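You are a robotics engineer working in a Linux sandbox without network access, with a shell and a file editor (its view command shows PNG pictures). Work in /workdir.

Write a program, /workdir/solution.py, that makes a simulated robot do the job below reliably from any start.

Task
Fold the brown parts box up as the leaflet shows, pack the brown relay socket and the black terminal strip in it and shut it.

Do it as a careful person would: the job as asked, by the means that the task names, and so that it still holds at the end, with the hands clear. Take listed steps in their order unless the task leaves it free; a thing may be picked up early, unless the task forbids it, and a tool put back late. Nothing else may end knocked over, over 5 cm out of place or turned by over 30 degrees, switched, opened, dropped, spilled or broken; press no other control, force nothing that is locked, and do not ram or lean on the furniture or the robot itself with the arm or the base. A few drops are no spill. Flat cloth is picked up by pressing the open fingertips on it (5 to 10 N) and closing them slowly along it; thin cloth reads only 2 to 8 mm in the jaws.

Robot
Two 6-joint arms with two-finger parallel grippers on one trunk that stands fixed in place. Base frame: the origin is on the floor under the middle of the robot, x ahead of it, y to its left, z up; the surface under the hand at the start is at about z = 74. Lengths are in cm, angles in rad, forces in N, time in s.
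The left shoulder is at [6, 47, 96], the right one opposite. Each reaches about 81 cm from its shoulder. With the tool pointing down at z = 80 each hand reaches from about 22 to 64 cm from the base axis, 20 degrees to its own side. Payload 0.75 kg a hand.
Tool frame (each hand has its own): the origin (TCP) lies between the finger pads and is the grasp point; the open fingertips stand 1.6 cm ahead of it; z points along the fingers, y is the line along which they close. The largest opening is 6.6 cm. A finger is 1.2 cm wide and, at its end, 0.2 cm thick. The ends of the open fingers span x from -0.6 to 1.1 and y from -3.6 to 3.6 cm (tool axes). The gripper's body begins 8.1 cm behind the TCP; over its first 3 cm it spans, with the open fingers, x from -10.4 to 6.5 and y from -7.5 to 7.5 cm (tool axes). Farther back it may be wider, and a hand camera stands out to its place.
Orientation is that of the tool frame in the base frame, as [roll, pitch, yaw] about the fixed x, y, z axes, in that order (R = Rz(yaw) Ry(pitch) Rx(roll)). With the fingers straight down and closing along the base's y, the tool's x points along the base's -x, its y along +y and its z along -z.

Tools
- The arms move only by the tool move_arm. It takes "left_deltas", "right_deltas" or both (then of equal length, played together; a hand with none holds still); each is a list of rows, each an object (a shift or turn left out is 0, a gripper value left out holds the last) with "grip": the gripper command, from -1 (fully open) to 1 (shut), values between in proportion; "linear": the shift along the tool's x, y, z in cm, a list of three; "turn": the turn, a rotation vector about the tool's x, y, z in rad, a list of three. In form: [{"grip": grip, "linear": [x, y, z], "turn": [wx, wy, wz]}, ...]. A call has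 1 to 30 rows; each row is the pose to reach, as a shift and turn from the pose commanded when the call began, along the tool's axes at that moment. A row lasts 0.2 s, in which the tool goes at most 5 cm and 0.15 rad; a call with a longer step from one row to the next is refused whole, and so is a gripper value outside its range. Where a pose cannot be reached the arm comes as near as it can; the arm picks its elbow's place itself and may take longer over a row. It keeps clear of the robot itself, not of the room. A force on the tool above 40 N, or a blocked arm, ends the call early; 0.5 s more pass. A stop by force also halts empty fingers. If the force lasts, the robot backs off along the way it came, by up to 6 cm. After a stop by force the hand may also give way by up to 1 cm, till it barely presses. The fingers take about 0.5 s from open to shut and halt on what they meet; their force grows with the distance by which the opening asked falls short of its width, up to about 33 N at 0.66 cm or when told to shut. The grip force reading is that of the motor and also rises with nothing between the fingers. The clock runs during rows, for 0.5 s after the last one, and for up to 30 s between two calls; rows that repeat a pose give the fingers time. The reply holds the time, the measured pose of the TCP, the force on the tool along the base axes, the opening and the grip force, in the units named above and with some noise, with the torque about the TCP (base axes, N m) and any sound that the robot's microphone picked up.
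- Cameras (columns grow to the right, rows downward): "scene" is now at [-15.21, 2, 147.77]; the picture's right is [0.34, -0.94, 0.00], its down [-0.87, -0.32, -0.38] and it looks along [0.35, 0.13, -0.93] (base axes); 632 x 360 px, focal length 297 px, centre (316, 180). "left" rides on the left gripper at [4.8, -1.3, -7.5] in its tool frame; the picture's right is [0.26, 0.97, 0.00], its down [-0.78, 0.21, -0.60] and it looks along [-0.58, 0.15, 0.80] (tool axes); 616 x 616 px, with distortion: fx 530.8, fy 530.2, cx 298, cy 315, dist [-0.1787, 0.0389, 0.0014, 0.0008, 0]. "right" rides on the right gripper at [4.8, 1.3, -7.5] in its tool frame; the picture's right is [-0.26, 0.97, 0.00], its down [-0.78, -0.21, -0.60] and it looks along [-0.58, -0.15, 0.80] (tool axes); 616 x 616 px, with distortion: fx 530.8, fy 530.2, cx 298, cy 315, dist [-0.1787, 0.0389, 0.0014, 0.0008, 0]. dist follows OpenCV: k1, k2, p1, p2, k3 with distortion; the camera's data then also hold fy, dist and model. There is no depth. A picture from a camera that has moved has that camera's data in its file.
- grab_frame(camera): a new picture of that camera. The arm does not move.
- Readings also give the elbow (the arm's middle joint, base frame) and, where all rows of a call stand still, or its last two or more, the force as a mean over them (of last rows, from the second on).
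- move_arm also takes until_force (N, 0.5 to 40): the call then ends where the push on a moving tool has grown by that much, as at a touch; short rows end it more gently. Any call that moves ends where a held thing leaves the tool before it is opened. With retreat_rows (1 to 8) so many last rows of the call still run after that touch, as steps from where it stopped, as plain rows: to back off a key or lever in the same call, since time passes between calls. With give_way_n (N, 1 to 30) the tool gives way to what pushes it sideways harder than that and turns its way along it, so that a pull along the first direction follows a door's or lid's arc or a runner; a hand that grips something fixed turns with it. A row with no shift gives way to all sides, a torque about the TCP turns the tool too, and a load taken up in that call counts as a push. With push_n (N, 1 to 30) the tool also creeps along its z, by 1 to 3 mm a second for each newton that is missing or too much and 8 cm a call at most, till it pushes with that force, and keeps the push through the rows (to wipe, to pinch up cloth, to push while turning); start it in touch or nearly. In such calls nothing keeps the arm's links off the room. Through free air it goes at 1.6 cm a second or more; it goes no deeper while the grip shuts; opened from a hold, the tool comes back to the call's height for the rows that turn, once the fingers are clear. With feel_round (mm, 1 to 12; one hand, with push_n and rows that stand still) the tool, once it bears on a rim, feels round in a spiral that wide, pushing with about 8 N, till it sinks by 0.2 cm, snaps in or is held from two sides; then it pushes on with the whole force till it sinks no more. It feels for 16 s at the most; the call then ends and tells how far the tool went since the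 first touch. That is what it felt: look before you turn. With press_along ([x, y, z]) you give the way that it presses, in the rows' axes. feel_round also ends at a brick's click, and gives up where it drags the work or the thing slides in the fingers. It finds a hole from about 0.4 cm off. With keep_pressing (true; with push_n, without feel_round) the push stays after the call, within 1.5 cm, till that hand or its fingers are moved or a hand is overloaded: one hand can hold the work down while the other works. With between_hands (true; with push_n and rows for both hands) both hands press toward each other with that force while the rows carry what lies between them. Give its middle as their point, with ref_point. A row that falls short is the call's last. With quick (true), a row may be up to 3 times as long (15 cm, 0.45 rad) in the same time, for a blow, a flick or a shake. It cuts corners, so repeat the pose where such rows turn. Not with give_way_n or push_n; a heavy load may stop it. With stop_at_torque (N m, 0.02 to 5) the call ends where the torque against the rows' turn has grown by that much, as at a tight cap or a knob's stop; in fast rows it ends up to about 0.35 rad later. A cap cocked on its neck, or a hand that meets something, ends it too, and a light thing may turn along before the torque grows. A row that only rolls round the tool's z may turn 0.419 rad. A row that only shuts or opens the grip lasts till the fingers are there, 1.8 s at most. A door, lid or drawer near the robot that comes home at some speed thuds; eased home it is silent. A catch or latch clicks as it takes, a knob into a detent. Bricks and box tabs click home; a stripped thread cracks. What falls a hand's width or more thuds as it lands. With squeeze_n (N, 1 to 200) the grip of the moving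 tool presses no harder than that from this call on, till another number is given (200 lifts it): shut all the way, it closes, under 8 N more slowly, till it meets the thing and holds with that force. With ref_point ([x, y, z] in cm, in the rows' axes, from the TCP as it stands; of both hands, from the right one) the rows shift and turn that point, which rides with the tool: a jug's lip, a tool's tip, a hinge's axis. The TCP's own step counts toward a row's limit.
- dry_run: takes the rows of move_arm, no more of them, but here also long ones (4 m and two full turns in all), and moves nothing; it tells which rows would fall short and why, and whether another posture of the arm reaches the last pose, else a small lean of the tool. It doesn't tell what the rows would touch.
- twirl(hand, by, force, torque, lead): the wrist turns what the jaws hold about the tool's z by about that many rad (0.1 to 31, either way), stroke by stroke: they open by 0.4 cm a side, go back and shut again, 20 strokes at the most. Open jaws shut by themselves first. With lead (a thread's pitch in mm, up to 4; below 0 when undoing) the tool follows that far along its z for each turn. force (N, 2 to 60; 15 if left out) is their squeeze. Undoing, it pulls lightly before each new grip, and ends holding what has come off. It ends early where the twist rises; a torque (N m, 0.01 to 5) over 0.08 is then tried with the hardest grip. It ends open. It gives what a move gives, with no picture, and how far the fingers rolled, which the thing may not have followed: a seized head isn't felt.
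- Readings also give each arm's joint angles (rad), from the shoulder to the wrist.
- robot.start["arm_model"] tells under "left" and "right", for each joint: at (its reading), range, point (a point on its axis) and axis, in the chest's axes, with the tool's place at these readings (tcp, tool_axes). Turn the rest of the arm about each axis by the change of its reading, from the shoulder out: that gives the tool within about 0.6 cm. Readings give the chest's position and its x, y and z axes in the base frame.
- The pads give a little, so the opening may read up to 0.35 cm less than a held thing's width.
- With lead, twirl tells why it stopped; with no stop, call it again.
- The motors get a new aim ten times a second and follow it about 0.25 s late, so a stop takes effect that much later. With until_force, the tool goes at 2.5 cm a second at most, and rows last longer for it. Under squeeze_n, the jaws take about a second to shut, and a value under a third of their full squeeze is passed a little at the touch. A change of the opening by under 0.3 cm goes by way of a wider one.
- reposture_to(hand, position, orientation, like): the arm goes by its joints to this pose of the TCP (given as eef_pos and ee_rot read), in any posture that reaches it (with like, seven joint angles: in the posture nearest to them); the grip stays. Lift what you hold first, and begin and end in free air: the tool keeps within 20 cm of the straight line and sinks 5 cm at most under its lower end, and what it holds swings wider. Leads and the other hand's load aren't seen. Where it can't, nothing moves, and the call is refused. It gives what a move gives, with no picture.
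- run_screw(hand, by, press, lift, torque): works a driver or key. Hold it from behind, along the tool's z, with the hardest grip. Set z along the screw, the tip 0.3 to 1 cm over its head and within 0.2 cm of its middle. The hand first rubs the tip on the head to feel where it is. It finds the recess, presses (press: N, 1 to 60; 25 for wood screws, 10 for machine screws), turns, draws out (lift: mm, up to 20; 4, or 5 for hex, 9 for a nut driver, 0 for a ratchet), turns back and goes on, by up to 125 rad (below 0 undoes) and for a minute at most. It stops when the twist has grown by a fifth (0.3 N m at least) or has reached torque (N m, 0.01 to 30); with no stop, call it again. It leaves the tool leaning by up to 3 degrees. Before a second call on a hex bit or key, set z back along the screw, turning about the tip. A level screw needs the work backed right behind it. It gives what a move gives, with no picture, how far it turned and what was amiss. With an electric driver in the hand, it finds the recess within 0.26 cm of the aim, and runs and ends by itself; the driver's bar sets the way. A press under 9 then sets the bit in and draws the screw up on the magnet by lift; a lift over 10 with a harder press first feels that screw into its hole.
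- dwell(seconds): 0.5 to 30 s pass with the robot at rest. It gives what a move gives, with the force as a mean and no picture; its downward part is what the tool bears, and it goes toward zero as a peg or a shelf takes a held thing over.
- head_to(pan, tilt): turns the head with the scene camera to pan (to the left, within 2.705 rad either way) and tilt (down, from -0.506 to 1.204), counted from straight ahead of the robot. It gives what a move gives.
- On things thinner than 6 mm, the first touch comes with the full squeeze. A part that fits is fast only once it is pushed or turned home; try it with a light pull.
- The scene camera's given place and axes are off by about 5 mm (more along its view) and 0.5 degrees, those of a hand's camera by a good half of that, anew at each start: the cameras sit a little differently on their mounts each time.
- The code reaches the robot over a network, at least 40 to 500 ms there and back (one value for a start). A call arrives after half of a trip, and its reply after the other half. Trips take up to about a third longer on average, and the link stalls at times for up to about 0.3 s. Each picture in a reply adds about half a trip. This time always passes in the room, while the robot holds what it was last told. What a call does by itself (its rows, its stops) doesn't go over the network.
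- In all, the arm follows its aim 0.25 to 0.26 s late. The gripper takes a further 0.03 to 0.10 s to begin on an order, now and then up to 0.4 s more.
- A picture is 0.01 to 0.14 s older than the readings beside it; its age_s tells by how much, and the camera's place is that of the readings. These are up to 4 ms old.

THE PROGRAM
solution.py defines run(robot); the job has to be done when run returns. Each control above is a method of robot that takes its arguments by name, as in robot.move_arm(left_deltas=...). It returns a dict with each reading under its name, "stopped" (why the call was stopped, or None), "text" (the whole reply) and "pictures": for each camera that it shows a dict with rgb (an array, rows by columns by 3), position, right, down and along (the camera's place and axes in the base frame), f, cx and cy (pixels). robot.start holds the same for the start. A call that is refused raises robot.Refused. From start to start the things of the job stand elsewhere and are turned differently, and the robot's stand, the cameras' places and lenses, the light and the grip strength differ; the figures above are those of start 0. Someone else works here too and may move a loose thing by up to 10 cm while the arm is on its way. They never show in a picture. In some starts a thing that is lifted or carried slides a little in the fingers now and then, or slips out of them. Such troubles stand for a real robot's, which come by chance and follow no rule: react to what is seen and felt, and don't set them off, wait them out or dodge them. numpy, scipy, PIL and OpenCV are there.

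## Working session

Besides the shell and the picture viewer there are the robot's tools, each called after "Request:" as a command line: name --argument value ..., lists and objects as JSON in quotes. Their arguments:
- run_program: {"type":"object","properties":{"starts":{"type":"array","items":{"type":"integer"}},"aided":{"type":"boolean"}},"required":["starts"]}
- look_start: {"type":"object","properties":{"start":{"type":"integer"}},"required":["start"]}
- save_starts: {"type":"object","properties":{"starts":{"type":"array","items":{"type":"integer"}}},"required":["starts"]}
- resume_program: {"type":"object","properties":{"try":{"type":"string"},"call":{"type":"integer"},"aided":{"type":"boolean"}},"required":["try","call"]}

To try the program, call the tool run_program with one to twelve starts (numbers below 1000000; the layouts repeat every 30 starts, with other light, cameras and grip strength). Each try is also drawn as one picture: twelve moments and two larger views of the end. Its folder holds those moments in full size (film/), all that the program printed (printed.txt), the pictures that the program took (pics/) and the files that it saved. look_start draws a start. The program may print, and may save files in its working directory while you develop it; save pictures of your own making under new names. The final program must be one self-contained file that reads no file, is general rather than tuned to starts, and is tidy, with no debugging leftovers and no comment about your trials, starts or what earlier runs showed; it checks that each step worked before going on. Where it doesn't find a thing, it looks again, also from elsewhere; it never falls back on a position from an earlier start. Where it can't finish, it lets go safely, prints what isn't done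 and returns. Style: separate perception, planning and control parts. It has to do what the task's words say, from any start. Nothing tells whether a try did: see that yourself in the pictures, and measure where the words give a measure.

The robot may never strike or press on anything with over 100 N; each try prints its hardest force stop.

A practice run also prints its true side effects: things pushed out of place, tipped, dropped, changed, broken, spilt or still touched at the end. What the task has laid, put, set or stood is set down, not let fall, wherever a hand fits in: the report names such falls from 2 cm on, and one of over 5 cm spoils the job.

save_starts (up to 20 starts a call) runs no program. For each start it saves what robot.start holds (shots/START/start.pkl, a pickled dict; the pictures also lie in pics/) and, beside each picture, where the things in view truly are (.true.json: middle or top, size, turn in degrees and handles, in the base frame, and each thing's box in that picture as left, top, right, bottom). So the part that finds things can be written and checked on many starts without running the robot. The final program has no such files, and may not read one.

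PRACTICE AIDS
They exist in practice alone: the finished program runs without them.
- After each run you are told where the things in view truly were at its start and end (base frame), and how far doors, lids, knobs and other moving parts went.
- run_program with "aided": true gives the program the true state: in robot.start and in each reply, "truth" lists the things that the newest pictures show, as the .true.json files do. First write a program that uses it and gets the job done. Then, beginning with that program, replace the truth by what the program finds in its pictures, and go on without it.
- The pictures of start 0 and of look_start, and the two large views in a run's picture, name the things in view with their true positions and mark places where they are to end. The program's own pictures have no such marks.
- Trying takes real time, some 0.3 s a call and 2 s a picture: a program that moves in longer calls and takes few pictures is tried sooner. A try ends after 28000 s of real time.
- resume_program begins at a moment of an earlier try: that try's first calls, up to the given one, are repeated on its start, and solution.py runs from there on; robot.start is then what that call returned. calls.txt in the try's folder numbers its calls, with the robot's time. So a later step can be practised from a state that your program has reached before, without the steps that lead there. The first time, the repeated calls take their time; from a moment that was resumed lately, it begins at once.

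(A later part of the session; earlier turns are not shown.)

Request:
run_program --starts '[24,9,27,2,0,13]' --aided true

```text
start 24: the program ran to its end; ended at 548 s after 290 calls; force stops 0; side effects: none; picture: runs/051_start24/film.png
truly, at the start (base frame, cm): brown parts box middle [39.2, -4.7, 74.1], turned -178.0 degrees; brown relay socket middle [46.5, 21.1, 75.9], turned 173.0 degrees; brown parts box inside top [39.2, -4.9, 74.3], turned -178.0 degrees; black terminal strip middle [49.0, 31.2, 75.9], turned -112.0 degrees; brown parts box inner wall middle [38.6, 11.8, 74.1], turned to -0.0 degrees (shut 90.0, open 0.0); brown parts box wall top middle [38.7, 8.8, 74.1], turned to -0.0 degrees (shut 90.0, open 0.0); order board middle [47.7, 26.5, 74.5], turned 168.0 degrees; brown parts box front wall middle [38.9, 5.7, 74.1], turned to -0.0 degrees (shut 90.0, open 0.0); brown parts box right side middle [27.3, -5.1, 74.1], turned to -0.0 degrees (shut 90.0, open 0.0); brown parts box back wall middle [39.6, -15.1, 74.1], turned to -0.0 degrees (shut 90.0, open 0.0); brown parts box right front ear middle [27.0, 5.1, 74.1], turned to -0.0 degrees (shut 90.0, open 0.0); brown parts box right back ear middle [27.7, -15.4, 74.1], turned to 0.0 degrees (shut 90.0, open 0.0); brown parts box left front ear middle [50.8, 6.0, 74.1], turned to -0.0 degrees (shut 90.0, open 0.0); brown parts box left side middle [51.2, -4.3, 74.1], turned to -0.0 degrees (shut 90.0, open 0.0); brown parts box left back ear middle [51.5, -14.5, 74.1], turned to 0.0 degrees (shut 90.0, open 0.0); brown parts box lid middle [40.0, -25.0, 74.1], turned to 0.0 degrees (shut 90.0, open 0.0)
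truly, at the end (base frame, cm): brown parts box middle [30.5, -9.8, 74.1], turned -180.0 degrees; brown relay socket middle [46.5, 21.1, 75.9], turned 173.0 degrees; brown parts box inside top [30.5, -10.0, 74.3], turned -180.0 degrees; black terminal strip middle [49.0, 31.2, 75.9], turned -112.0 degrees; brown parts box lid flap middle [30.7, -39.6, 74.2], turned to 0.0 degrees (shut 90.0, open 0.0); brown parts box lid middle [30.6, -30.2, 74.2], turned to -0.0 degrees (shut 90.0, open 0.0); brown parts box left lid wing middle [41.4, -30.4, 74.2], turned to 0.3 degrees (shut 90.0, open 0.0); brown parts box back wall middle [30.5, -20.3, 74.2], turned to 0.0 degrees (shut 90.0, open 0.0); brown parts box right back ear middle [24.3, -17.4, 76.9], turned to 85.7 degrees (shut 90.0, open 0.0); order board middle [47.7, 26.5, 74.5], turned 168.0 degrees; brown parts box left back ear middle [36.8, -17.4, 76.9], turned to 84.8 degrees (shut 90.0, open 0.0); brown parts box right side middle [21.3, -9.9, 76.9], turned to 90.4 degrees (shut 90.0, open 0.0)
truly, parts that move: brown parts box inner wall turns from 90 (shut) to 0 (open) degrees: -0 at the start, -0 to 109.5 on the way, 92.7 at the end; brown parts box wall top turns from 90 (shut) to 0 (open) degrees: -0 at the start, -0.2 to 98 on the way, 86.5 at the end; brown parts box front wall turns from 90 (shut) to 0 (open) degrees: -0 at the start, -1.8 to 91 on the way, 89.5 at the end; brown parts box right side turns from 90 (shut) to 0 (open) degrees: -0 at the start, -0 to 157.5 on the way, 90.4 at the end; brown parts box back wall turns from 90 (shut) to 0 (open) degrees: -0 at the start, -1.1 to 0.4 on the way, 0 at the end; brown parts box right front ear turns from 90 (shut) to 0 (open) degrees: -0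 at the start, -67.2 to 151.7 on the way, 89.6 at the end; brown parts box right back ear turns from 90 (shut) to 0 (open) degrees: 0 at the start, -63.7 to 153.8 on the way, 85.7 at the end; brown parts box left front ear turns from 90 (shut) to 0 (open) degrees: -0 at the start, -71.4 to 155.3 on the way, 89.6 at the end
Not done from 7 rolling the inner wall over

start 9: the program ran to its end; ended at 458 s after 223 calls; force stops 0; side effects: none; picture: runs/051_start9/film.png
truly, at the start (base frame, cm): brown parts box middle [39.1, -10.1, 74.1], turned -178.0 degrees; brown relay socket middle [35.8, 28.0, 75.9], turned 42.0 degrees; brown parts box inside top [39.2, -10.2, 74.3], turned -178.0 degrees; black terminal strip middle [41.9, 19.5, 75.9], turned 117.0 degrees; brown parts box right side middle [27.2, -10.5, 74.1], turned to -0.0 degrees (shut 90.0, open 0.0); order board middle [39.2, 23.6, 74.5], turned 37.0 degrees; brown parts box inner wall middle [38.5, 6.5, 74.1], turned to -0.0 degrees (shut 90.0, open 0.0); brown parts box right front ear middle [26.9, -0.3, 74.1], turned to -0.0 degrees (shut 90.0, open 0.0); brown parts box wall top middle [38.6, 3.4, 74.1], turned to -0.0 degrees (shut 90.0, open 0.0); brown parts box right back ear middle [27.6, -20.8, 74.1], turned to 0.0 degrees (shut 90.0, open 0.0); brown parts box front wall middle [38.7, 0.4, 74.1], turned to -0.0 degrees (shut 90.0, open 0.0); brown parts box back wall middle [39.5, -20.5, 74.1], turned to -0.0 degrees (shut 90.0, open 0.0); brown parts box left front ear middle [50.6, 0.6, 74.1], turned to -0.0 degrees (shut 90.0, open 0.0); brown parts box left side middle [51.1, -9.6, 74.1], turned to -0.0 degrees (shut 90.0, open 0.0); brown parts box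 right lid wing middle [29.1, -31.1, 74.1], turned to 0.0 degrees (shut 90.0, open 0.0); brown parts box lid middle [39.9, -30.4, 74.1], turned to 0.0 degrees (shut 90.0, open 0.0)
truly, at the end (base frame, cm): brown parts box middle [34.0, -19.2, 74.1], turned 180.0 degrees; brown relay socket middle [35.8, 28.0, 75.9], turned 42.0 degrees; brown parts box inside top [34.0, -19.3, 74.3], turned 180.0 degrees; black terminal strip middle [41.9, 19.5, 75.9], turned 117.0 degrees; brown parts box right lid wing middle [23.1, -39.8, 74.2], turned to 0.2 degrees (shut 90.0, open 0.0); brown parts box lid flap middle [33.9, -48.9, 74.2], turned to 0.2 degrees (shut 90.0, open 0.0); brown parts box lid middle [33.9, -39.5, 74.1], turned to -0.0 degrees (shut 90.0, open 0.0); brown parts box right back ear middle [27.5, -26.7, 77.1], turned to 86.2 degrees (shut 90.0, open 0.0); brown parts box back wall middle [34.0, -29.6, 74.1], turned to 0.0 degrees (shut 90.0, open 0.0); brown parts box left lid wing middle [44.7, -39.9, 74.2], turned to 0.2 degrees (shut 90.0, open 0.0); brown parts box left back ear middle [40.2, -26.7, 76.9], turned to 85.8 degrees (shut 90.0, open 0.0); order board middle [39.2, 23.6, 74.5], turned 37.0 degrees; brown parts box right side middle [24.6, -19.1, 76.9], turned to 85.4 degrees (shut 90.0, open 0.0); brown parts box left side middle [43.2, -19.2, 76.9], turned to 89.7 degrees (shut 90.0, open 0.0); brown parts box right front ear middle [27.6, -11.8, 77.1], turned to 88.9 degrees (shut 90.0, open 0.0); folded blue t-shirt middle [40.1, 79.9, 76.9], turned -179.0 degrees
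truly, parts that move: brown parts box right side turns from 90 (shut) to 0 (open) degrees: -0 at the start, -0 to 158.5 on the way, 85.4 at the end; brown parts box inner wall turns from 90 (shut) to 0 (open) degrees: -0 at the start, -0 to 0.2 on the way, 0 at the end; brown parts box right front ear turns from 90 (shut) to 0 (open) degrees: -0 at the start, -70.5 to 150.6 on the way, 88.9 at the end; brown parts box wall top turns from 90 (shut) to 0 (open) degrees: -0 at the start, -0.2 to 0.1 on the way, -0 at the end; brown parts box right back ear turns from 90 (shut) to 0 (open) degrees: 0 at the start, -62.8 to 153.4 on the way, 86.2 at the end; brown parts box front wall turns from 90 (shut) to 0 (open) degrees: -0 at the start, -0.2 to 0.4 on the way, 0 at the end; brown parts box back wall turns from 90 (shut) to 0 (open) degrees: -0 at the start, -0.6 to 0.2 on the way, 0 at the end; brown parts box left front ear turns from 90 (shut) to 0 (open) degrees: -0 at the start, -72.1 to -0 on the way, -40 at the end
turning the ears in: the right hand cannot reach
turning the ears in: the right hand cannot reach
turning the ears in: the right hand cannot reach
turning the ears in: the right hand cannot reach
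Not done from 5 turning the ears in

start 27: the program ran to its end; ended at 570 s after 304 calls; force stops 0; side effects: none; picture: runs/051_start27/film.png
truly, at the start (base frame, cm): brown parts box middle [38.6, -10.6, 74.1], turned -180.0 degrees; brown relay socket middle [45.4, 19.1, 75.9], turned 100.0 degrees; brown parts box inside top [38.6, -10.8, 74.3], turned -180.0 degrees; black terminal strip middle [55.9, 19.8, 75.9], turned 175.0 degrees; brown parts box right side middle [26.6, -10.7, 74.1], turned to -0.0 degrees (shut 90.0, open 0.0); brown parts box front wall middle [38.5, -0.2, 74.1], turned to -0.0 degrees (shut 90.0, open 0.0); brown parts box back wall middle [38.6, -21.0, 74.1], turned to -0.0 degrees (shut 90.0, open 0.0); brown parts box right front ear middle [26.6, -0.5, 74.1], turned to -0.0 degrees (shut 90.0, open 0.0); brown parts box right back ear middle [26.7, -21.0, 74.1], turned to 0.0 degrees (shut 90.0, open 0.0); brown parts box wall top middle [38.5, 2.9, 74.1], turned to -0.0 degrees (shut 90.0, open 0.0); brown parts box left side middle [50.5, -10.5, 74.1], turned to -0.0 degrees (shut 90.0, open 0.0); brown parts box inner wall middle [38.4, 5.9, 74.1], turned to -0.0 degrees (shut 90.0, open 0.0); brown parts box left front ear middle [50.4, -0.3, 74.1], turned to -0.0 degrees (shut 90.0, open 0.0); brown parts box left back ear middle [50.5, -20.8, 74.1], turned to 0.0 degrees (shut 90.0, open 0.0); brown parts box lid middle [38.7, -30.9, 74.1], turned to 0.0 degrees (shut 90.0, open 0.0); brown parts box right lid wing middle [27.9, -31.4, 74.1], turned to 0.0 degrees (shut 90.0, open 0.0)
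truly, at the end (base frame, cm): brown parts box middle [30.5, -9.8, 74.1], turned -179.0 degrees; brown relay socket middle [45.4, 19.1, 75.9], turned 100.0 degrees; brown parts box inside top [30.5, -9.9, 74.3], turned -179.0 degrees; black terminal strip middle [55.9, 19.8, 75.9], turned 175.0 degrees; brown parts box lid flap middle [31.1, -39.5, 74.2], turned to 0.0 degrees (shut 90.0, open 0.0); brown parts box right lid wing middle [20.1, -30.7, 74.2], turned to 0.2 degrees (shut 90.0, open 0.0); brown parts box lid middle [30.9, -30.1, 74.2], turned to -0.1 degrees (shut 90.0, open 0.0); brown parts box left lid wing middle [41.7, -30.2, 74.2], turned to 0.2 degrees (shut 90.0, open 0.0); brown parts box back wall middle [30.7, -20.2, 74.2], turned to 0.1 degrees (shut 90.0, open 0.0); brown parts box right back ear middle [24.4, -17.4, 76.9], turned to 86.9 degrees (shut 90.0, open 0.0); brown parts box left back ear middle [36.8, -17.1, 76.9], turned to 86.6 degrees (shut 90.0, open 0.0); order board middle [50.9, 19.6, 74.5], turned 95.0 degrees; brown parts box right side middle [21.3, -10.0, 76.9], turned to 90.4 degrees (shut 90.0, open 0.0)
truly, parts that move: brown parts box right side turns from 90 (shut) to 0 (open) degrees: -0 at the start, -0 to 158.3 on the way, 90.4 at the end; brown parts box front wall turns from 90 (shut) to 0 (open) degrees: -0 at the start, -1.4 to 90.5 on the way, 89.5 at the end; brown parts box back wall turns from 90 (shut) to 0 (open) degrees: -0 at the start, -0.5 to 1.4 on the way, 0.1 at the end; brown parts box right front ear turns from 90 (shut) to 0 (open) degrees: -0 at the start, -69.9 to 147.5 on the way, 89.6 at the end; brown parts box right back ear turns from 90 (shut) to 0 (open) degrees: 0 at the start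, -64.2 to 154.7 on the way, 86.9 at the end; brown parts box wall top turns from 90 (shut) to 0 (open) degrees: -0 at the start, -0.2 to 98.2 on the way, 84.5 at the end; brown parts box left side turns from 90 (shut) to 0 (open) degrees: -0 at the start, -0 to 158.1 on the way, 90.6 at the end; brown parts box inner wall turns from 90 (shut) to 0 (open) degrees: -0 at the start, -0 to 109.5 on the way, 94.8 at the end
Not done from 7 rolling the inner wall over

start 2: the program ran to its end; ended at 649 s after 330 calls; force stops 0; side effects: none; picture: runs/051_start2/film.png
truly, at the start (base frame, cm): brown parts box middle [34.6, -11.5, 74.1], turned 168.0 degrees; brown relay socket middle [36.7, 15.9, 75.9], turned 139.0 degrees; brown parts box inside top [34.5, -11.7, 74.3], turned 168.0 degrees; black terminal strip middle [44.5, 22.9, 75.9], turned -146.0 degrees; brown parts box left side middle [46.2, -14.0, 74.1], turned to -0.0 degrees (shut 90.0, open 0.0); brown parts box back wall middle [32.4, -21.7, 74.1], turned to -0.0 degrees (shut 90.0, open 0.0); brown parts box left back ear middle [44.1, -24.0, 74.1], turned to 0.0 degrees (shut 90.0, open 0.0); brown parts box front wall middle [36.7, -1.3, 74.1], turned to -0.0 degrees (shut 90.0, open 0.0); brown parts box left front ear middle [48.3, -4.0, 74.1], turned to -0.0 degrees (shut 90.0, open 0.0); box leaflet middle [62.7, -15.3, 87.3], turned -84.0 degrees; brown parts box right side middle [22.9, -9.0, 74.1], turned to -0.0 degrees (shut 90.0, open 0.0); brown parts box wall top middle [37.4, 1.7, 74.1], turned to -0.0 degrees (shut 90.0, open 0.0); order board middle [40.7, 19.7, 74.5], turned 134.0 degrees; brown parts box inner wall middle [38.0, 4.7, 74.1], turned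 to -0.0 degrees (shut 90.0, open 0.0); brown parts box right back ear middle [20.8, -19.1, 74.1], turned to 0.0 degrees (shut 90.0, open 0.0); brown parts box lid middle [30.3, -31.4, 74.1], turned to 0.0 degrees (shut 90.0, open 0.0)
truly, at the end (base frame, cm): brown parts box middle [30.5, -9.5, 74.2], turned 179.0 degrees; brown relay socket middle [36.7, 15.9, 75.9], turned 139.0 degrees; brown parts box inside top [30.5, -9.7, 74.3], turned 179.0 degrees; black terminal strip middle [44.5, 22.9, 75.9], turned -146.0 degrees; brown parts box lid flap middle [29.9, -39.3, 74.2], turned to 0.1 degrees (shut 90.0, open 0.0); brown parts box lid middle [30.1, -29.8, 74.1], turned to 0.0 degrees (shut 90.0, open 0.0); brown parts box left lid wing middle [40.9, -30.4, 74.2], turned to 0.2 degrees (shut 90.0, open 0.0); brown parts box back wall middle [30.3, -19.9, 74.2], turned to -0.0 degrees (shut 90.0, open 0.0); brown parts box right back ear middle [24.2, -16.8, 76.9], turned to 87.5 degrees (shut 90.0, open 0.0); order board middle [40.7, 19.7, 74.5], turned 134.0 degrees; brown parts box left back ear middle [36.5, -17.1, 76.8], turned to 87.6 degrees (shut 90.0, open 0.0); folded blue t-shirt middle [40.2, 79.9, 76.9], turned -179.0 degrees; brown parts box right side middle [21.4, -9.3, 76.9], turned to 90.1 degrees (shut 90.0, open 0.0)
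truly, parts that move: brown parts box left side turns from 90 (shut) to 0 (open) degrees: -0 at the start, -0 to 159 on the way, 91.3 at the end; brown parts box back wall turns from 90 (shut) to 0 (open) degrees: -0 at the start, -0.5 to 2.9 on the way, -0 at the end; brown parts box left back ear turns from 90 (shut) to 0 (open) degrees: 0 at the start, -66.9 to 155.4 on the way, 87.6 at the end; brown parts box front wall turns from 90 (shut) to 0 (open) degrees: -0 at the start, -1.4 to 90.8 on the way, 89.5 at the end; brown parts box left front ear turns from 90 (shut) to 0 (open) degrees: -0 at the start, -72.2 to 150 on the way, 89.6 at the end; brown parts box right side turns from 90 (shut) to 0 (open) degrees: -0 at the start, -0 to 159.8 on the way, 90.1 at the end; brown parts box wall top turns from 90 (shut) to 0 (open) degrees: -0 at the start, -0.2 to 97.8 on the way, 84.9 at the end; brown parts box inner wall turns from 90 (shut) to 0 (open) degrees: -0 at the start, -0 to 109.6 on the way, 94.3 at the end
raising a side: it has sprung flat again
Not done from 7 rolling the inner wall over

start 0: the program ran to its end; ended at 665 s after 330 calls; force stops 0; side effects: none; picture: runs/051_start0/film.png
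truly, at the start (base frame, cm): brown parts box middle [29.7, -1.3, 74.1], turned 155.0 degrees; brown relay socket middle [28.6, 37.4, 75.9], turned 48.0 degrees; brown parts box inside top [29.6, -1.5, 74.3], turned 155.0 degrees; black terminal strip middle [35.5, 29.6, 75.9], turned 123.0 degrees; order board middle [32.3, 33.4, 74.5], turned 43.0 degrees; brown parts box front wall middle [34.1, 8.1, 74.1], turned to -0.0 degrees (shut 90.0, open 0.0); brown parts box back wall middle [25.3, -10.8, 74.1], turned to -0.0 degrees (shut 90.0, open 0.0); brown parts box right side middle [18.9, 3.7, 74.1], turned to -0.0 degrees (shut 90.0, open 0.0); brown parts box left side middle [40.5, -6.4, 74.1], turned to -0.0 degrees (shut 90.0, open 0.0); brown parts box wall top middle [35.4, 10.9, 74.1], turned to -0.0 degrees (shut 90.0, open 0.0); brown parts box right front ear middle [23.2, 13.0, 74.1], turned to -0.0 degrees (shut 90.0, open 0.0); brown parts box inner wall middle [36.7, 13.7, 74.1], turned to -0.0 degrees (shut 90.0, open 0.0); brown parts box left front ear middle [44.8, 2.9, 74.1], turned to -0.0 degrees (shut 90.0, open 0.0); brown parts box left back ear middle [36.1, -15.7, 74.1], turned to 0.0 degrees (shut 90.0, open 0.0); brown parts box lid middle [21.1, -19.8, 74.1], turned to -0.0 degrees (shut 90.0, open 0.0); brown parts box left lid wing middle [30.7, -24.6, 74.1], turned to 0.0 degrees (shut 90.0, open 0.0)
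truly, at the end (base frame, cm): brown parts box middle [30.7, -10.3, 74.1], turned -178.0 degrees; brown relay socket middle [28.6, 37.4, 75.9], turned 48.0 degrees; brown parts box inside top [30.7, -10.5, 74.3], turned -178.0 degrees; black terminal strip middle [35.5, 29.6, 75.9], turned 123.0 degrees; brown parts box lid flap middle [31.6, -40.1, 74.2], turned to 0.2 degrees (shut 90.0, open 0.0); order board middle [32.3, 33.4, 74.5], turned 43.0 degrees; brown parts box right lid wing middle [20.5, -31.3, 74.2], turned to 1.2 degrees (shut 90.0, open 0.0); brown parts box lid middle [31.3, -30.7, 74.1], turned to -0.0 degrees (shut 90.0, open 0.0); brown parts box left lid wing middle [42.1, -30.7, 74.2], turned to 0.2 degrees (shut 90.0, open 0.0); brown parts box right back ear middle [24.7, -18.0, 76.9], turned to 87.3 degrees (shut 90.0, open 0.0); brown parts box back wall middle [31.0, -20.8, 74.1], turned to 0.0 degrees (shut 90.0, open 0.0); brown parts box left back ear middle [37.1, -17.7, 76.9], turned to 86.4 degrees (shut 90.0, open 0.0); brown parts box right side middle [21.6, -10.6, 76.9], turned to 90.4 degrees (shut 90.0, open 0.0)
truly, parts that move: brown parts box front wall turns from 90 (shut) to 0 (open) degrees: -0 at the start, -1.2 to 90.9 on the way, 89.5 at the end; brown parts box back wall turns from 90 (shut) to 0 (open) degrees: -0 at the start, -1 to 3.1 on the way, 0 at the end; brown parts box right side turns from 90 (shut) to 0 (open) degrees: -0 at the start, -0 to 157.4 on the way, 90.4 at the end; brown parts box left side turns from 90 (shut) to 0 (open) degrees: -0 at the start, -0 to 159.1 on the way, 90.6 at the end; brown parts box wall top turns from 90 (shut) to 0 (open) degrees: -0 at the start, -0.2 to 97.6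 on the way, 85.7 at the end; brown parts box right front ear turns from 90 (shut) to 0 (open) degrees: -0 at the start, -66.9 to 145.4 on the way, 89.6 at the end; brown parts box inner wall turns from 90 (shut) to 0 (open) degrees: -0 at the start, -0 to 109.5 on the way, 93.5 at the end; brown parts box left front ear turns from 90 (shut) to 0 (open) degrees: -0 at the start, -72.5 to 152.4 on the way, 89.6 at the end
raising a side: it has sprung flat again
turning the ears in: the right hand cannot reach
Not done from 7 rolling the inner wall over

start 13: the program ran to its end; ended at 770 s after 343 calls; force stops 0; side effects: none; picture: runs/051_start13/film.png
truly, at the start (base frame, cm): brown parts box middle [39.7, -21.1, 74.1], turned 174.0 degrees; brown relay socket middle [43.7, 13.7, 75.9], turned -137.0 degrees; brown parts box inside top [39.7, -21.3, 74.3], turned 174.0 degrees; black terminal strip middle [37.4, 22.1, 75.9], turned -62.0 degrees; brown parts box right side middle [27.9, -19.8, 74.1], turned to -0.0 degrees (shut 90.0, open 0.0); brown parts box front wall middle [40.9, -10.7, 74.1], turned to -0.0 degrees (shut 90.0, open 0.0); order board middle [40.3, 18.0, 74.5], turned -142.0 degrees; brown parts box back wall middle [38.5, -31.5, 74.1], turned to -0.0 degrees (shut 90.0, open 0.0); brown parts box wall top middle [41.2, -7.7, 74.1], turned to -0.0 degrees (shut 90.0, open 0.0); brown parts box right front ear middle [29.0, -9.6, 74.1], turned to -0.0 degrees (shut 90.0, open 0.0); brown parts box right back ear middle [26.7, -29.9, 74.1], turned to 0.0 degrees (shut 90.0, open 0.0); brown parts box left side middle [51.6, -22.4, 74.1], turned to -0.0 degrees (shut 90.0, open 0.0); brown parts box inner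 wall middle [41.6, -4.6, 74.1], turned to -0.0 degrees (shut 90.0, open 0.0); brown parts box left front ear middle [52.7, -12.2, 74.1], turned to -0.0 degrees (shut 90.0, open 0.0); brown parts box left back ear middle [50.4, -32.6, 74.1], turned to 0.0 degrees (shut 90.0, open 0.0); brown parts box lid middle [37.4, -41.3, 74.1], turned to 0.0 degrees (shut 90.0, open 0.0)
truly, at the end (base frame, cm): brown parts box middle [30.5, -9.0, 74.2], turned -180.0 degrees; brown relay socket middle [43.7, 13.7, 75.9], turned -137.0 degrees; brown parts box inside top [30.5, -9.2, 74.3], turned -180.0 degrees; black terminal strip middle [37.4, 22.1, 75.9], turned -62.0 degrees; brown parts box lid flap middle [30.6, -38.8, 74.2], turned to 0.0 degrees (shut 90.0, open 0.0); brown parts box lid middle [30.6, -29.3, 74.1], turned to 0.0 degrees (shut 90.0, open 0.0); brown parts box left lid wing middle [41.4, -29.6, 74.2], turned to 0.1 degrees (shut 90.0, open 0.0); brown parts box back wall middle [30.5, -19.4, 74.2], turned to -0.0 degrees (shut 90.0, open 0.0); brown parts box right back ear middle [24.3, -16.5, 76.9], turned to 86.3 degrees (shut 90.0, open 0.0); brown parts box left back ear middle [36.7, -16.6, 76.8], turned to 85.2 degrees (shut 90.0, open 0.0); order board middle [40.3, 18.0, 74.5], turned -142.0 degrees; folded blue t-shirt middle [50.2, 69.9, 76.9], turned -179.0 degrees; folded blue t-shirt middle [50.6, 69.3, 74.9], turned 179.0 degrees; brown parts box right side middle [21.4, -9.0, 76.9], turned to 90.0 degrees (shut 90.0, open 0.0)
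truly, parts that move: brown parts box right side turns from 90 (shut) to 0 (open) degrees: -0 at the start, -0 to 157.4 on the way, 90 at the end; brown parts box front wall turns from 90 (shut) to 0 (open) degrees: -0 at the start, -0.9 to 90.5 on the way, 89.5 at the end; brown parts box back wall turns from 90 (shut) to 0 (open) degrees: -0 at the start, -0.7 to 1.1 on the way, -0 at the end; brown parts box wall top turns from 90 (shut) to 0 (open) degrees: -0 at the start, -0.1 to 97 on the way, 84 at the end; brown parts box right front ear turns from 90 (shut) to 0 (open) degrees: -0 at the start, -67 to 149.6 on the way, 89.6 at the end; brown parts box right back ear turns from 90 (shut) to 0 (open) degrees: 0 at the start, -60.8 to 152.6 on the way, 86.3 at the end; brown parts box left side turns from 90 (shut) to 0 (open) degrees: -0 at the start, -0 to 157.8 on the way, 91.2 at the end; brown parts box inner wall turns from 90 (shut) to 0 (open) degrees: -0 at the start, -0 to 110.2 on the way, 95.2 at the end
raising a side: it has sprung flat again
Not done from 7 rolling the inner wall over
```

```bash
cd /workdir && cat runs/051_start24/log.txt
```

```text
== 0 finding the blank call 2 t2
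== 1 lining the blank up call 5 t7
#7 t11 confirm<drag (39.2-0.14,-4.7+0.36,92+0.5) 
#16 t24 drag<bring (35.8-0.07,-18.5+0.19,89+0.5) 
#18 t26 drag<bring (34.6-0.07,-19.1+0.20,89+0.6) 
#20 t28 bring<calibrate (34.5-0.04,-19.0+0.31,89+0.8) 
#22 t32 calibrate (34.5-0.02,-19.0+0.32,89+0.8) 
   scene [ 0.35 -0.1   1.19] [0.23 0.16 0.34] []
   left [ 0.09 -0.11 -0.01] [ 0.05 -0.07 -0.09] [ 0.65  0.19 -0.47 -1.2  -1.75  1.5 ]
   right [-0.08 -0.14 -0.26] [-0.06  0.2   0.18] [-0.68 -0.03  0.3   1.99 -2.15  0.51]
#55 t87 calibrated (34.5+0.50,-19.0-0.03,89+0.4) 
   {'side': {-1: (34.5, -19.0), 1: (40.5, -19.0)}, 'front': (32.0, -19.0), 'roll': (31.0, -10.0), 'lid': (35.5, -10.0)}
== 2 raising a side call 55 t87
#58 t94 confirm<prise+r (34.5+0.55,-19.0+0.02,89+0.4) 
#70 t115 confirm<raise_side+r (33.3+0.50,-19.1-0.08,89-0.3) sF13-0
#85 t148 raise_side+r (33.1+0.56,-18.9-0.10,88-0.5) sF94-0 eFf-40+1 eFb-36-1
== 3 raising a side call 85 t148
#89 t155 confirm<take (33.2+0.41,-18.9-0.04,88-0.3) 
#96 t163 bring<raise_side (40.1+0.52,-19.0-0.09,90+0.0) 
#99 t165 confirm<prise+r (40.1+0.53,-19.0-0.01,90-0.1) 
#111 t185 confirm<raise_side+r (40.7+0.48,-18.9+0.07,90+0.0) sN13+1
#126 t216 raise_side+r (40.5+0.51,-18.6-0.00,90+0.4) sN94+1 eNf-37+0 eNb-35+1
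== 4 turning the ears in call 126 t216
#132 t230 confirm<turn_ears (40.4+0.49,-18.6-0.03,90-0.2) eNb-35+1
#138 t251 confirm<turn_ears (40.6+0.53,-18.5-0.08,91-0.2) eNf-37-1 sN86+8
#145 t275 turn_ears+r (40.6+0.50,-18.5-0.11,91-0.4) sN84+0 eNf89-1 eNb86+1
== 5 turning the ears in call 145 t275
#149 t286 confirm<take (40.5+0.51,-18.3-0.13,91-0.2) 
#155 t292 bring<turn_ears (33.8+0.49,-19.0-0.13,90+0.1) 
#160 t299 confirm<turn_ears (33.6+0.47,-19.0-0.07,89+0.5) eFb-36-1
#166 t319 confirm<turn_ears (33.3+0.49,-19.0-0.07,89-0.2) eFf-40+1
#173 t342 turn_ears+r (32.7+0.52,-19.0-0.15,87+0.3) sF87-0 eFf91+2 eFb85-1
== 6 raising the front wall call 173 t342
#177 t353 confirm<take (32.7+0.59,-19.0-0.10,87+0.3) 
#181 t356 raise_front (31.4+0.48,-19.0-0.08,90+0.4) 
#190 t375 raise_front (31.6+0.47,-19.2-0.07,90+0.5) fr36+2
#193 t379 raise_front (30.2+0.36,-9.9-0.06,90+0.6) fr36+2
== 7 rolling the inner wall over call 193 t379
#198 t390 confirm<roll_inner+l (30.3+0.40,-9.7-0.14,91-0.3) fr35+1
  >>[202] roll_inner stopped in row 11 (left hand): the held thing left the tool; the commanded pose is now the measured one
  >>[211] close_wall<roll_inner heard: click, click
#220 t426 roll_inner+l (30.4+0.42,-9.8-0.04,90+0.3) fr90+0 to80-70 in99-81
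#225 t434 confirm<roll_inner+l (30.3+0.43,-9.8-0.01,90+0.3) fr90-0 to80-70 in99-81
#240 t460 roll_inner+l (30.3+0.36,-9.9-0.05,90+0.2) fr90-0 to83-76 in96+3
#246 t468 confirm<roll_inner+l (30.3+0.41,-9.8-0.09,90+0.1) fr90-1 to83-76
#261 t495 roll_inner+l (30.4+0.56,-9.9-0.05,90+0.1) fr90+0 to85-74 in94-95
#266 t504 confirm<roll_inner+l (30.5+0.46,-9.8-0.03,90+0.3) fr90-0 to85-74 in94-95
#284 t532 roll_inner+l (30.6+0.48,-9.8-0.13,90+0.0) fr90-0 to87-78 in93+8
!! Not done from 7 rolling the inner wall over
```

```bash
cd /workdir && sed -n '/== 4/,$p' runs/051_start9/log.txt | head -40; sed -n '/== 2/,/== 8/p' runs/051_start13/log.txt | cut -c1-160 | head -70
```

```text
== 4 turning the ears in call 137 t256
#143 t272 confirm<turn_ears (41.1-0.14,-18.7-0.04,90-0.4) eNb-35+0
#151 t296 confirm<turn_ears (41.3-0.19,-18.6+0.04,90+0.3) eNf-40-1
#161 t329 turn_ears+r (41.3-0.12,-18.5-0.04,90+0.3) sN85-1 eNf89-2 eNb86+1
== 5 turning the ears in call 161 t329
#165 t341 confirm<take (41.3-0.15,-18.5+0.04,91-0.5) 
#171 t349 bring<turn_ears (34.5-0.17,-19.1+0.03,91-0.4) 
#176 t357 confirm<turn_ears (34.5-0.18,-19.2+0.00,91-0.4) eFb-38-0
#184 t379 confirm<turn_ears (34.2-0.14,-19.1-0.03,90+0.0) eFf-40+1
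!! turning the ears in: the right hand cannot reach
#191 t395 review (34.2-0.14,-19.1-0.02,90+0.0) eFf-40+1 eFb86-1
!! turning the ears in: the right hand cannot reach
#200 t414 review (34.2-0.16,-19.2+0.02,90+0.1) eFf-40+0 eFb86-2
!! turning the ears in: the right hand cannot reach
#210 t433 review (34.0-0.10,-19.1+0.05,90-0.3) eFf-40+1 eFb86-1
!! turning the ears in: the right hand cannot reach
#219 t453 review (34.0-0.11,-19.2+0.02,90-0.4) eFf-40+0 eFb86-2
!! Not done from 5 turning the ears in
== 2 raising a side call 55 t109
#57 t119 confirm<drag (34.0+0.33,-20.0-0.08,89-0.2) 
#65 t131 drag<bring (34.3+0.35,-19.0-0.12,90-0.4) 
#67 t134 bring<raise_side (34.3+0.35,-19.0-0.09,90-0.4) 
#71 t140 confirm<prise+r (34.3+0.33,-19.0-0.08,90-0.4) 
#84 t169 confirm<raise_side+r (34.1+0.25,-19.0-0.11,90-0.5) sF4+0
!! raising a side: it has sprung flat again
#91 t185 review (34.1+0.31,-19.0-0.13,90-0.5) sF4+0 eFf-0-0 eFb0-1
#94 t190 confirm<prise+r (34.1+0.28,-19.0-0.11,90-0.6) 
#106 t217 confirm<raise_side+r (33.6+0.29,-19.1-0.08,89-0.4) sF14+0
#124 t261 raise_side+r (33.0+0.30,-18.6-0.10,87-0.4) sF94+0 eFf-38+1 eFb-34-1
== 3 raising a side call 124 t261
#128 t270 confirm<take (33.0+0.28,-18.6-0.08,87-0.4) 
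#134 t279 bring<raise_side (40.1+0.36,-18.9-0.20,90-0.2) 
#137 t283 confirm<prise+r (40.1+0.32,-18.9-0.19,90-0.1) 
#150 t309 confirm<raise_side+r (40.5+0.30,-18.9-0.12,90-0.3) sN10+0
#165 t346 raise_side+r (40.5+0.38,-18.2-0.16,91-0.0) sN94-1 eNf-37+1 eNb-34-1
== 4 turning the ears in call 165 t346
#171 t364 confirm<turn_ears (40.4+0.37,-18.1-0.12,91-0.1) eNb-34+1
#178 t388 confirm<turn_ears (40.8+0.31,-17.9-0.15,92+0.2) eNf-37-0
  >>[181] turn_ears stopped in row 30 (right hand): the held thing left the tool; the commanded pose is now the measured one
#190 t421 turn_ears+r (40.8+0.32,-17.8-0.19,92+0.1) sN88-0 eNf89-0 eNb86+0
== 5 turning the ears in call 190 t421
#194 t434 confirm<take (40.8+0.36,-17.8-0.21,92+0.2) 
#199 t442 bring<turn_ears (34.4+0.33,-18.9-0.15,90-0.1) 
#204 t451 confirm<turn_ears (34.3+0.30,-18.8-0.12,90-0.1) eFb-34-0
#211 t474 confirm<turn_ears (34.2+0.31,-18.7-0.14,90-0.3) eFf-38+1
  >>[215] turn_ears stopped in row 30 (right hand): the held thing left the tool; the commanded pose is now the measured one
#224 t508 turn_ears+r (34.0+0.26,-18.8-0.05,89+0.1) sF89+1 eFf92+2 eFb86-0
== 6 raising the front wall call 224 t508
#228 t520 confirm<take (34.0+0.28,-18.8-0.07,89+0.1) 
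#232 t526 raise_front (31.7+0.44,-18.8-0.17,90-0.2) 
#241 t548 raise_front (32.0+0.57,-19.0-0.20,90-0.4,tilt1) fr36+2
#245 t555 raise_front (30.1+0.21,-9.4-0.12,90+0.1) fr35+2
== 7 rolling the inner wall over call 245 t555
#251 t569 confirm<roll_inner+l (30.3+0.30,-9.2-0.12,90+0.1) fr34+1
  >>[255] roll_inner stopped in row 11 (left hand): the held thing left the tool; the commanded pose is now the measured one
  >>[260] close_wall<roll_inner stopped in row 4 (left hand): the held thing left the tool; the commanded pose is now the measured one
  >>[270] roll_inner heard: click, click
#274 t618 roll_inner+l (30.3+0.36,-9.2-0.09,90-0.2) fr90+0 to80-76 in99-37
#279 t629 confirm<roll_inner+l (30.3-0.04,-8.9-0.08,90+0.6) fr90-0 to80-76 in99-37
#297 t665 roll_inner+l (30.4+0.35,-9.0-0.07,90-0.1) fr90+0 to82-82 in97-17
#303 t677 confirm<roll_inner+l (30.4+0.12,-8.9-0.07,90+0.4) fr90-0 to82-82 in97-17
#317 t707 roll_inner+l (30.3+0.35,-9.1-0.06,90+0.0) fr90+0 to83-76 in96-83
#323 t719 confirm<roll_inner+l (30.4+0.39,-8.9+0.01,90+0.0) fr90+1 to83-76 in96-83
#337 t751 roll_inner+l (30.3+0.33,-9.0-0.13,90-0.1) fr90+0 to84-79 in95-42
!! Not done from 7 rolling the inner wall over
```

```bash
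cd /workdir && grep -h -c "click, click" runs/051_*/log.txt; grep -H "click" runs/051_*/log.txt | cut -c1-120; for s in 27 2 0; do echo "--- $s"; sed -n '/== 1/,/== 8/p' runs/051_start$s/log.txt | grep -v "confirm<take\|bring<" | cut -c1-130 | awk '/== 7/{f=1} f{n++} n<6'; done
```

```text
1
1
1
1
1
0
runs/051_start0/log.txt:  >>[255] close_wall<roll_inner heard: click, click
runs/051_start13/log.txt:  >>[270] roll_inner heard: click, click
runs/051_start2/log.txt:  >>[249] roll_inner heard: click, click
runs/051_start24/log.txt:  >>[211] close_wall<roll_inner heard: click, click
runs/051_start27/log.txt:  >>[231] roll_inner heard: click, click
--- 27
== 1 lining the blank up call 5 t6
#7 t11 confirm<drag (38.6-0.38,-10.6+0.30,90+0.4) 
#16 t23 drag<bring (35.8-0.42,-18.4+0.30,89+0.1) 
#18 t26 drag<bring (35.0-0.48,-19.3+0.35,90-0.4) 
#22 t32 calibrate (35.0-0.49,-19.3+0.35,90-0.3) 
   scene [0.14 0.05 0.08] [ 0.23  0.02 -0.32] []
   left [ 0.    0.13 -0.05] [ 0.12  0.05 -0.03] [-0.98 -0.58  0.85  2.1  -0.18  4.11]
   right [ 0.09 -0.03  0.02] [-0.03  0.02 -0.01] [ 0.46  0.02  0.06 -0.67 -0.56 -0.03]
#55 t87 calibrated (35.0+0.05,-19.3+0.04,90+0.0) 
   {'side': {-1: (34.5, -19.0), 1: (40.3, -19.0)}, 'front': (32.0, -19.0), 'roll': (31.0, -10.0), 'lid': (35.5, -10.0)}
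== 2 raising a side call 55 t87
#58 t94 confirm<prise+r (35.0+0.05,-19.3+0.06,90+0.0) 
#71 t117 confirm<raise_side+r (34.1+0.11,-19.5+0.05,88+0.6) sF12+0
#86 t151 raise_side+r (33.9+0.06,-19.1+0.01,87+0.4) sF94+1 eFf-38+1 eFb-35+0
== 3 raising a side call 86 t151
#98 t167 confirm<prise+r (40.3+0.11,-18.9+0.06,90-0.1) 
#109 t187 confirm<raise_side+r (41.3+0.10,-18.9+0.05,90+0.2) sN12+0
#124 t218 raise_side+r (41.3+0.12,-18.5+0.15,91+0.3) sN94+0 eNf-39+1 eNb-36-1
== 4 turning the ears in call 124 t218
#141 t246 confirm<turn_ears (40.4+0.06,-19.1+0.06,90-0.1) eNb-36+1
#147 t267 confirm<turn_ears (40.8+0.05,-19.0+0.04,91+0.3) eNf-39-1
  >>[152] turn_ears stopped in row 10 (right hand): the held thing left the tool; the commanded pose is now the measured one
#161 t297 turn_ears+r (40.8+0.07,-19.0+0.09,91+0.3) sN87+0 eNf87-0 eNb87+0
== 5 turning the ears in call 161 t297
#175 t321 confirm<turn_ears (34.2+0.08,-18.9+0.07,90-0.2) eFb-35-0
#182 t342 confirm<turn_ears (33.9+0.10,-18.8+0.04,89+0.1) eFf-38+0
#189 t365 turn_ears+r (33.8+0.08,-18.7-0.01,89+0.1) sF88+0 eFf91+3 eFb86+1
== 6 raising the front wall call 189 t365
#198 t380 raise_front (31.9+0.09,-18.9-0.01,89+0.4) 
#208 t400 raise_front (32.2+0.24,-19.2-0.10,90-0.3,tilt1) fr35+1
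#211 t404 raise_front (30.5-0.01,-9.9+0.06,90+0.4) fr35+2
== 7 rolling the inner wall over call 211 t404
#216 t416 confirm<roll_inner+l (30.6-0.01,-9.8+0.04,90+0.3) fr34+1
  >>[231] roll_inner heard: click, click
#235 t448 roll_inner+l (30.5+0.01,-9.7-0.02,91-0.2) fr90-1 to80-76 in99+2
#241 t457 confirm<roll_inner+l (30.5-0.06,-9.7+0.11,91-0.1) fr90-1 to80-76
--- 2
== 1 lining the blank up call 5 t6
#7 t12 confirm<drag (34.6+1.84,-11.5+0.19,78+0.0) 
#15 t23 drag<bring (33.1+1.69,-18.7-0.44,86+0.2) 
#17 t26 drag<bring (31.5+1.61,-18.8-0.54,88-0.2) 
#19 t28 drag<bring (32.8+1.71,-17.7-0.51,85+0.1) 
#21 t31 drag<bring (32.4+1.63,-19.0-0.64,91-0.3) 
#25 t38 calibrate (32.4+1.73,-19.0-0.13,91-0.4) 
   scene [0.21 0.53 0.72] [-0.47 -0.12 -0.38] []
   left [0.11 0.03 0.16] [0.24 0.04 0.03] [ 0.39  0.06 -0.27 -1.61 -0.39  0.02]
   right [-0.29  0.16 -0.16] [ 0.36 -0.21 -0.09] [ 0.43 -0.16  0.43 -0.85 -2.57 -0.15]
#58 t97 calibrated (32.4+0.32,-19.0+0.09,91+0.1) 
   {'side': {-1: (34.5, -19.0), 1: (40.3, -19.0)}, 'front': (32.0, -19.0), 'roll': (31.0, -10.0), 'lid': (35.5, -10.0)}
== 2 raising a side call 58 t97
#60 t106 confirm<drag (32.4+0.37,-19.0+0.11,91-0.1) 
#68 t116 drag<bring (34.4+0.33,-19.4+0.02,90-0.4) 
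#74 t124 confirm<prise+r (34.4+0.32,-19.4+0.13,90-0.3) 
#84 t145 confirm<raise_side+r (34.0+0.31,-19.5+0.09,89+0.5) sF2+1
!! raising a side: it has sprung flat again
#91 t159 review (34.0+0.36,-19.5+0.06,89+0.3) sF2-1 eFf0-1 eFb0+0
#94 t163 confirm<prise+r (34.0+0.38,-19.5+0.17,89+0.4) 
#106 t187 confirm<raise_side+r (33.3+0.35,-19.5+0.09,88+0.4) sF14+2
#120 t220 raise_side+r (33.0+0.39,-19.4+0.16,87-0.1) sF95+1 eFf-40+1 eFb-37+2
== 3 raising a side call 120 t220
#133 t239 confirm<prise+r (39.6+0.40,-18.8+0.12,90+0.3) 
#144 t260 confirm<raise_side+r (40.1+0.32,-18.7+0.19,91-0.4) sN14+2
#157 t291 raise_side+r (39.9+0.37,-18.4+0.18,91+0.4) sN95+1 eNf-42+0 eNb-36+1 eFf-31-9
== 4 turning the ears in call 157 t291
#164 t308 confirm<turn_ears (39.8+0.34,-18.3+0.04,91+0.1) eNb-36+1
#170 t330 confirm<turn_ears (40.0+0.33,-18.3+0.03,92-0.1) eNf-42-2 sN87+9
#178 t355 turn_ears+r (39.9+0.30,-18.3+0.07,92-0.1) sN85-1 eNf86-1 eNb88-0
== 5 turning the ears in call 178 t355
#192 t381 confirm<turn_ears (33.8+0.31,-19.0+0.04,90+0.0) eFb-37+0
#198 t402 confirm<turn_ears (33.3+0.35,-19.0+0.03,89-0.4) eFf-32-0
#205 t425 turn_ears+r (33.4+0.30,-18.9-0.05,89+0.3) sF89-0 eFf88+2 eFb88-1
== 6 raising the front wall call 205 t425
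#214 t441 raise_front (31.3+0.39,-19.0+0.06,90-0.4) 
#223 t461 raise_front (31.6+0.34,-19.3+0.03,90+0.0) fr36+1
#226 t465 raise_front (30.4+0.23,-9.9+0.09,90+0.5) fr36+2
== 7 rolling the inner wall over call 226 t465
#232 t478 confirm<roll_inner+l (30.6+0.28,-9.6+0.04,90+0.4) fr34+1
  >>[235] roll_inner stopped in row 11 (left hand): the held thing left the tool; the commanded pose is now the measured one
  >>[236] roll_inner stopped (left hand): the held thing left the tool; the commanded pose is now the measured one
  >>[249] roll_inner heard: click, click
--- 0
== 1 lining the blank up call 5 t8
#7 t12 confirm<drag (29.7-0.23,-1.3-0.01,65+0.1) 
#16 t27 drag<bring (34.4-0.15,-17.7+0.02,85+0.0) 
#18 t29 drag<bring (34.6-0.11,-18.9-0.02,90-0.1) 
#22 t36 calibrate (34.6-0.15,-18.9+0.02,90-0.1) 
   scene [-0.01  0.03  0.12] [0.17 0.24 0.71] []
   left [ 0.14 -0.19  0.38] [-0.33 -0.12 -0.1 ] [-0.25 -0.38  0.06  1.8  -0.44  0.19]
   right [0.27 0.07 0.1 ] [0.26 0.49 0.27] [-1.35 -0.1   0.53  1.69  0.36 -1.1 ]
#55 t96 calibrated (34.6-0.13,-18.9-0.16,90-1.0) 
   {'side': {-1: (34.5, -19.0), 1: (40.3, -19.0)}, 'front': (32.0, -19.0), 'roll': (31.0, -10.0), 'lid': (35.5, -10.0)}
== 2 raising a side call 55 t96
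#58 t104 confirm<prise+r (34.6-0.02,-18.9-0.09,90-1.0) 
#71 t128 confirm<raise_side+r (34.2-0.12,-19.1-0.08,90-1.2) sF0+1
!! raising a side: it has sprung flat again
#77 t138 review (34.2-0.20,-19.1-0.10,90-1.2) sF0-0 eFf0-0 eFb0+1
#80 t143 confirm<prise+r (34.2-0.05,-19.1-0.02,90-1.3) 
#93 t167 confirm<raise_side+r (33.5-0.11,-19.2-0.10,88-0.2) sF13+1
#107 t201 raise_side+r (33.3-0.08,-19.0-0.07,88-1.3) sF95+0 eFf-40+1 eFb-38+1
== 3 raising a side call 107 t201
#120 t220 confirm<prise+r (40.2+0.04,-18.8-0.11,91-1.1) 
#131 t241 confirm<raise_side+r (41.1-0.14,-18.7-0.09,92-1.4) sN10+2
#145 t272 raise_side+r (41.0-0.11,-18.3-0.11,92-0.9) sN94+2 eNf-37-0 eNb-36-2
== 4 turning the ears in call 145 t272
#153 t290 confirm<turn_ears (40.7-0.19,-18.3-0.15,91-0.3) eNb-36+2
#160 t313 confirm<turn_ears (40.9-0.18,-18.1-0.22,92-0.4) eNf-37-3 sN87+9
#169 t340 turn_ears+r (40.8-0.12,-18.1-0.26,92-0.7) sN84-1 eNf86-0 eNb88+0
== 5 turning the ears in call 169 t340
#184 t366 confirm<turn_ears (34.4-0.11,-18.8-0.08,90-0.5) eFb-37+0
!! turning the ears in: the right hand cannot reach
#196 t397 review (34.3-0.09,-18.6-0.17,90-0.6) eFf-34-0 eFb86-4
#201 t410 confirm<turn_ears (34.2-0.12,-18.6-0.13,90-1.0) eFf-34-0
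#211 t442 turn_ears+r (34.2-0.15,-18.4-0.19,90-0.8) sF88-0 eFf91+3 eFb86+1
== 6 raising the front wall call 211 t442
#219 t457 raise_front (31.9+0.02,-18.8-0.17,91-0.5,tilt1) 
#229 t478 raise_front (32.1-0.12,-18.8-0.20,92-1.0,tilt1) fr37+1
#232 t483 raise_front (30.8-0.14,-9.8-0.17,91-0.1) fr37+1
== 7 rolling the inner wall over call 232 t483
#239 t497 confirm<roll_inner+l (30.9-0.15,-9.8-0.17,91-0.2) fr36+1
  >>[242] roll_inner stopped in row 11 (left hand): the held thing left the tool; the commanded pose is now the measured one
  >>[243] roll_inner stopped (left hand): the held thing left the tool; the commanded pose is now the measured one
  >>[246] roll_inner stopped in row 1 (left hand): the held thing left the tool; the commanded pose is now the measured one
```

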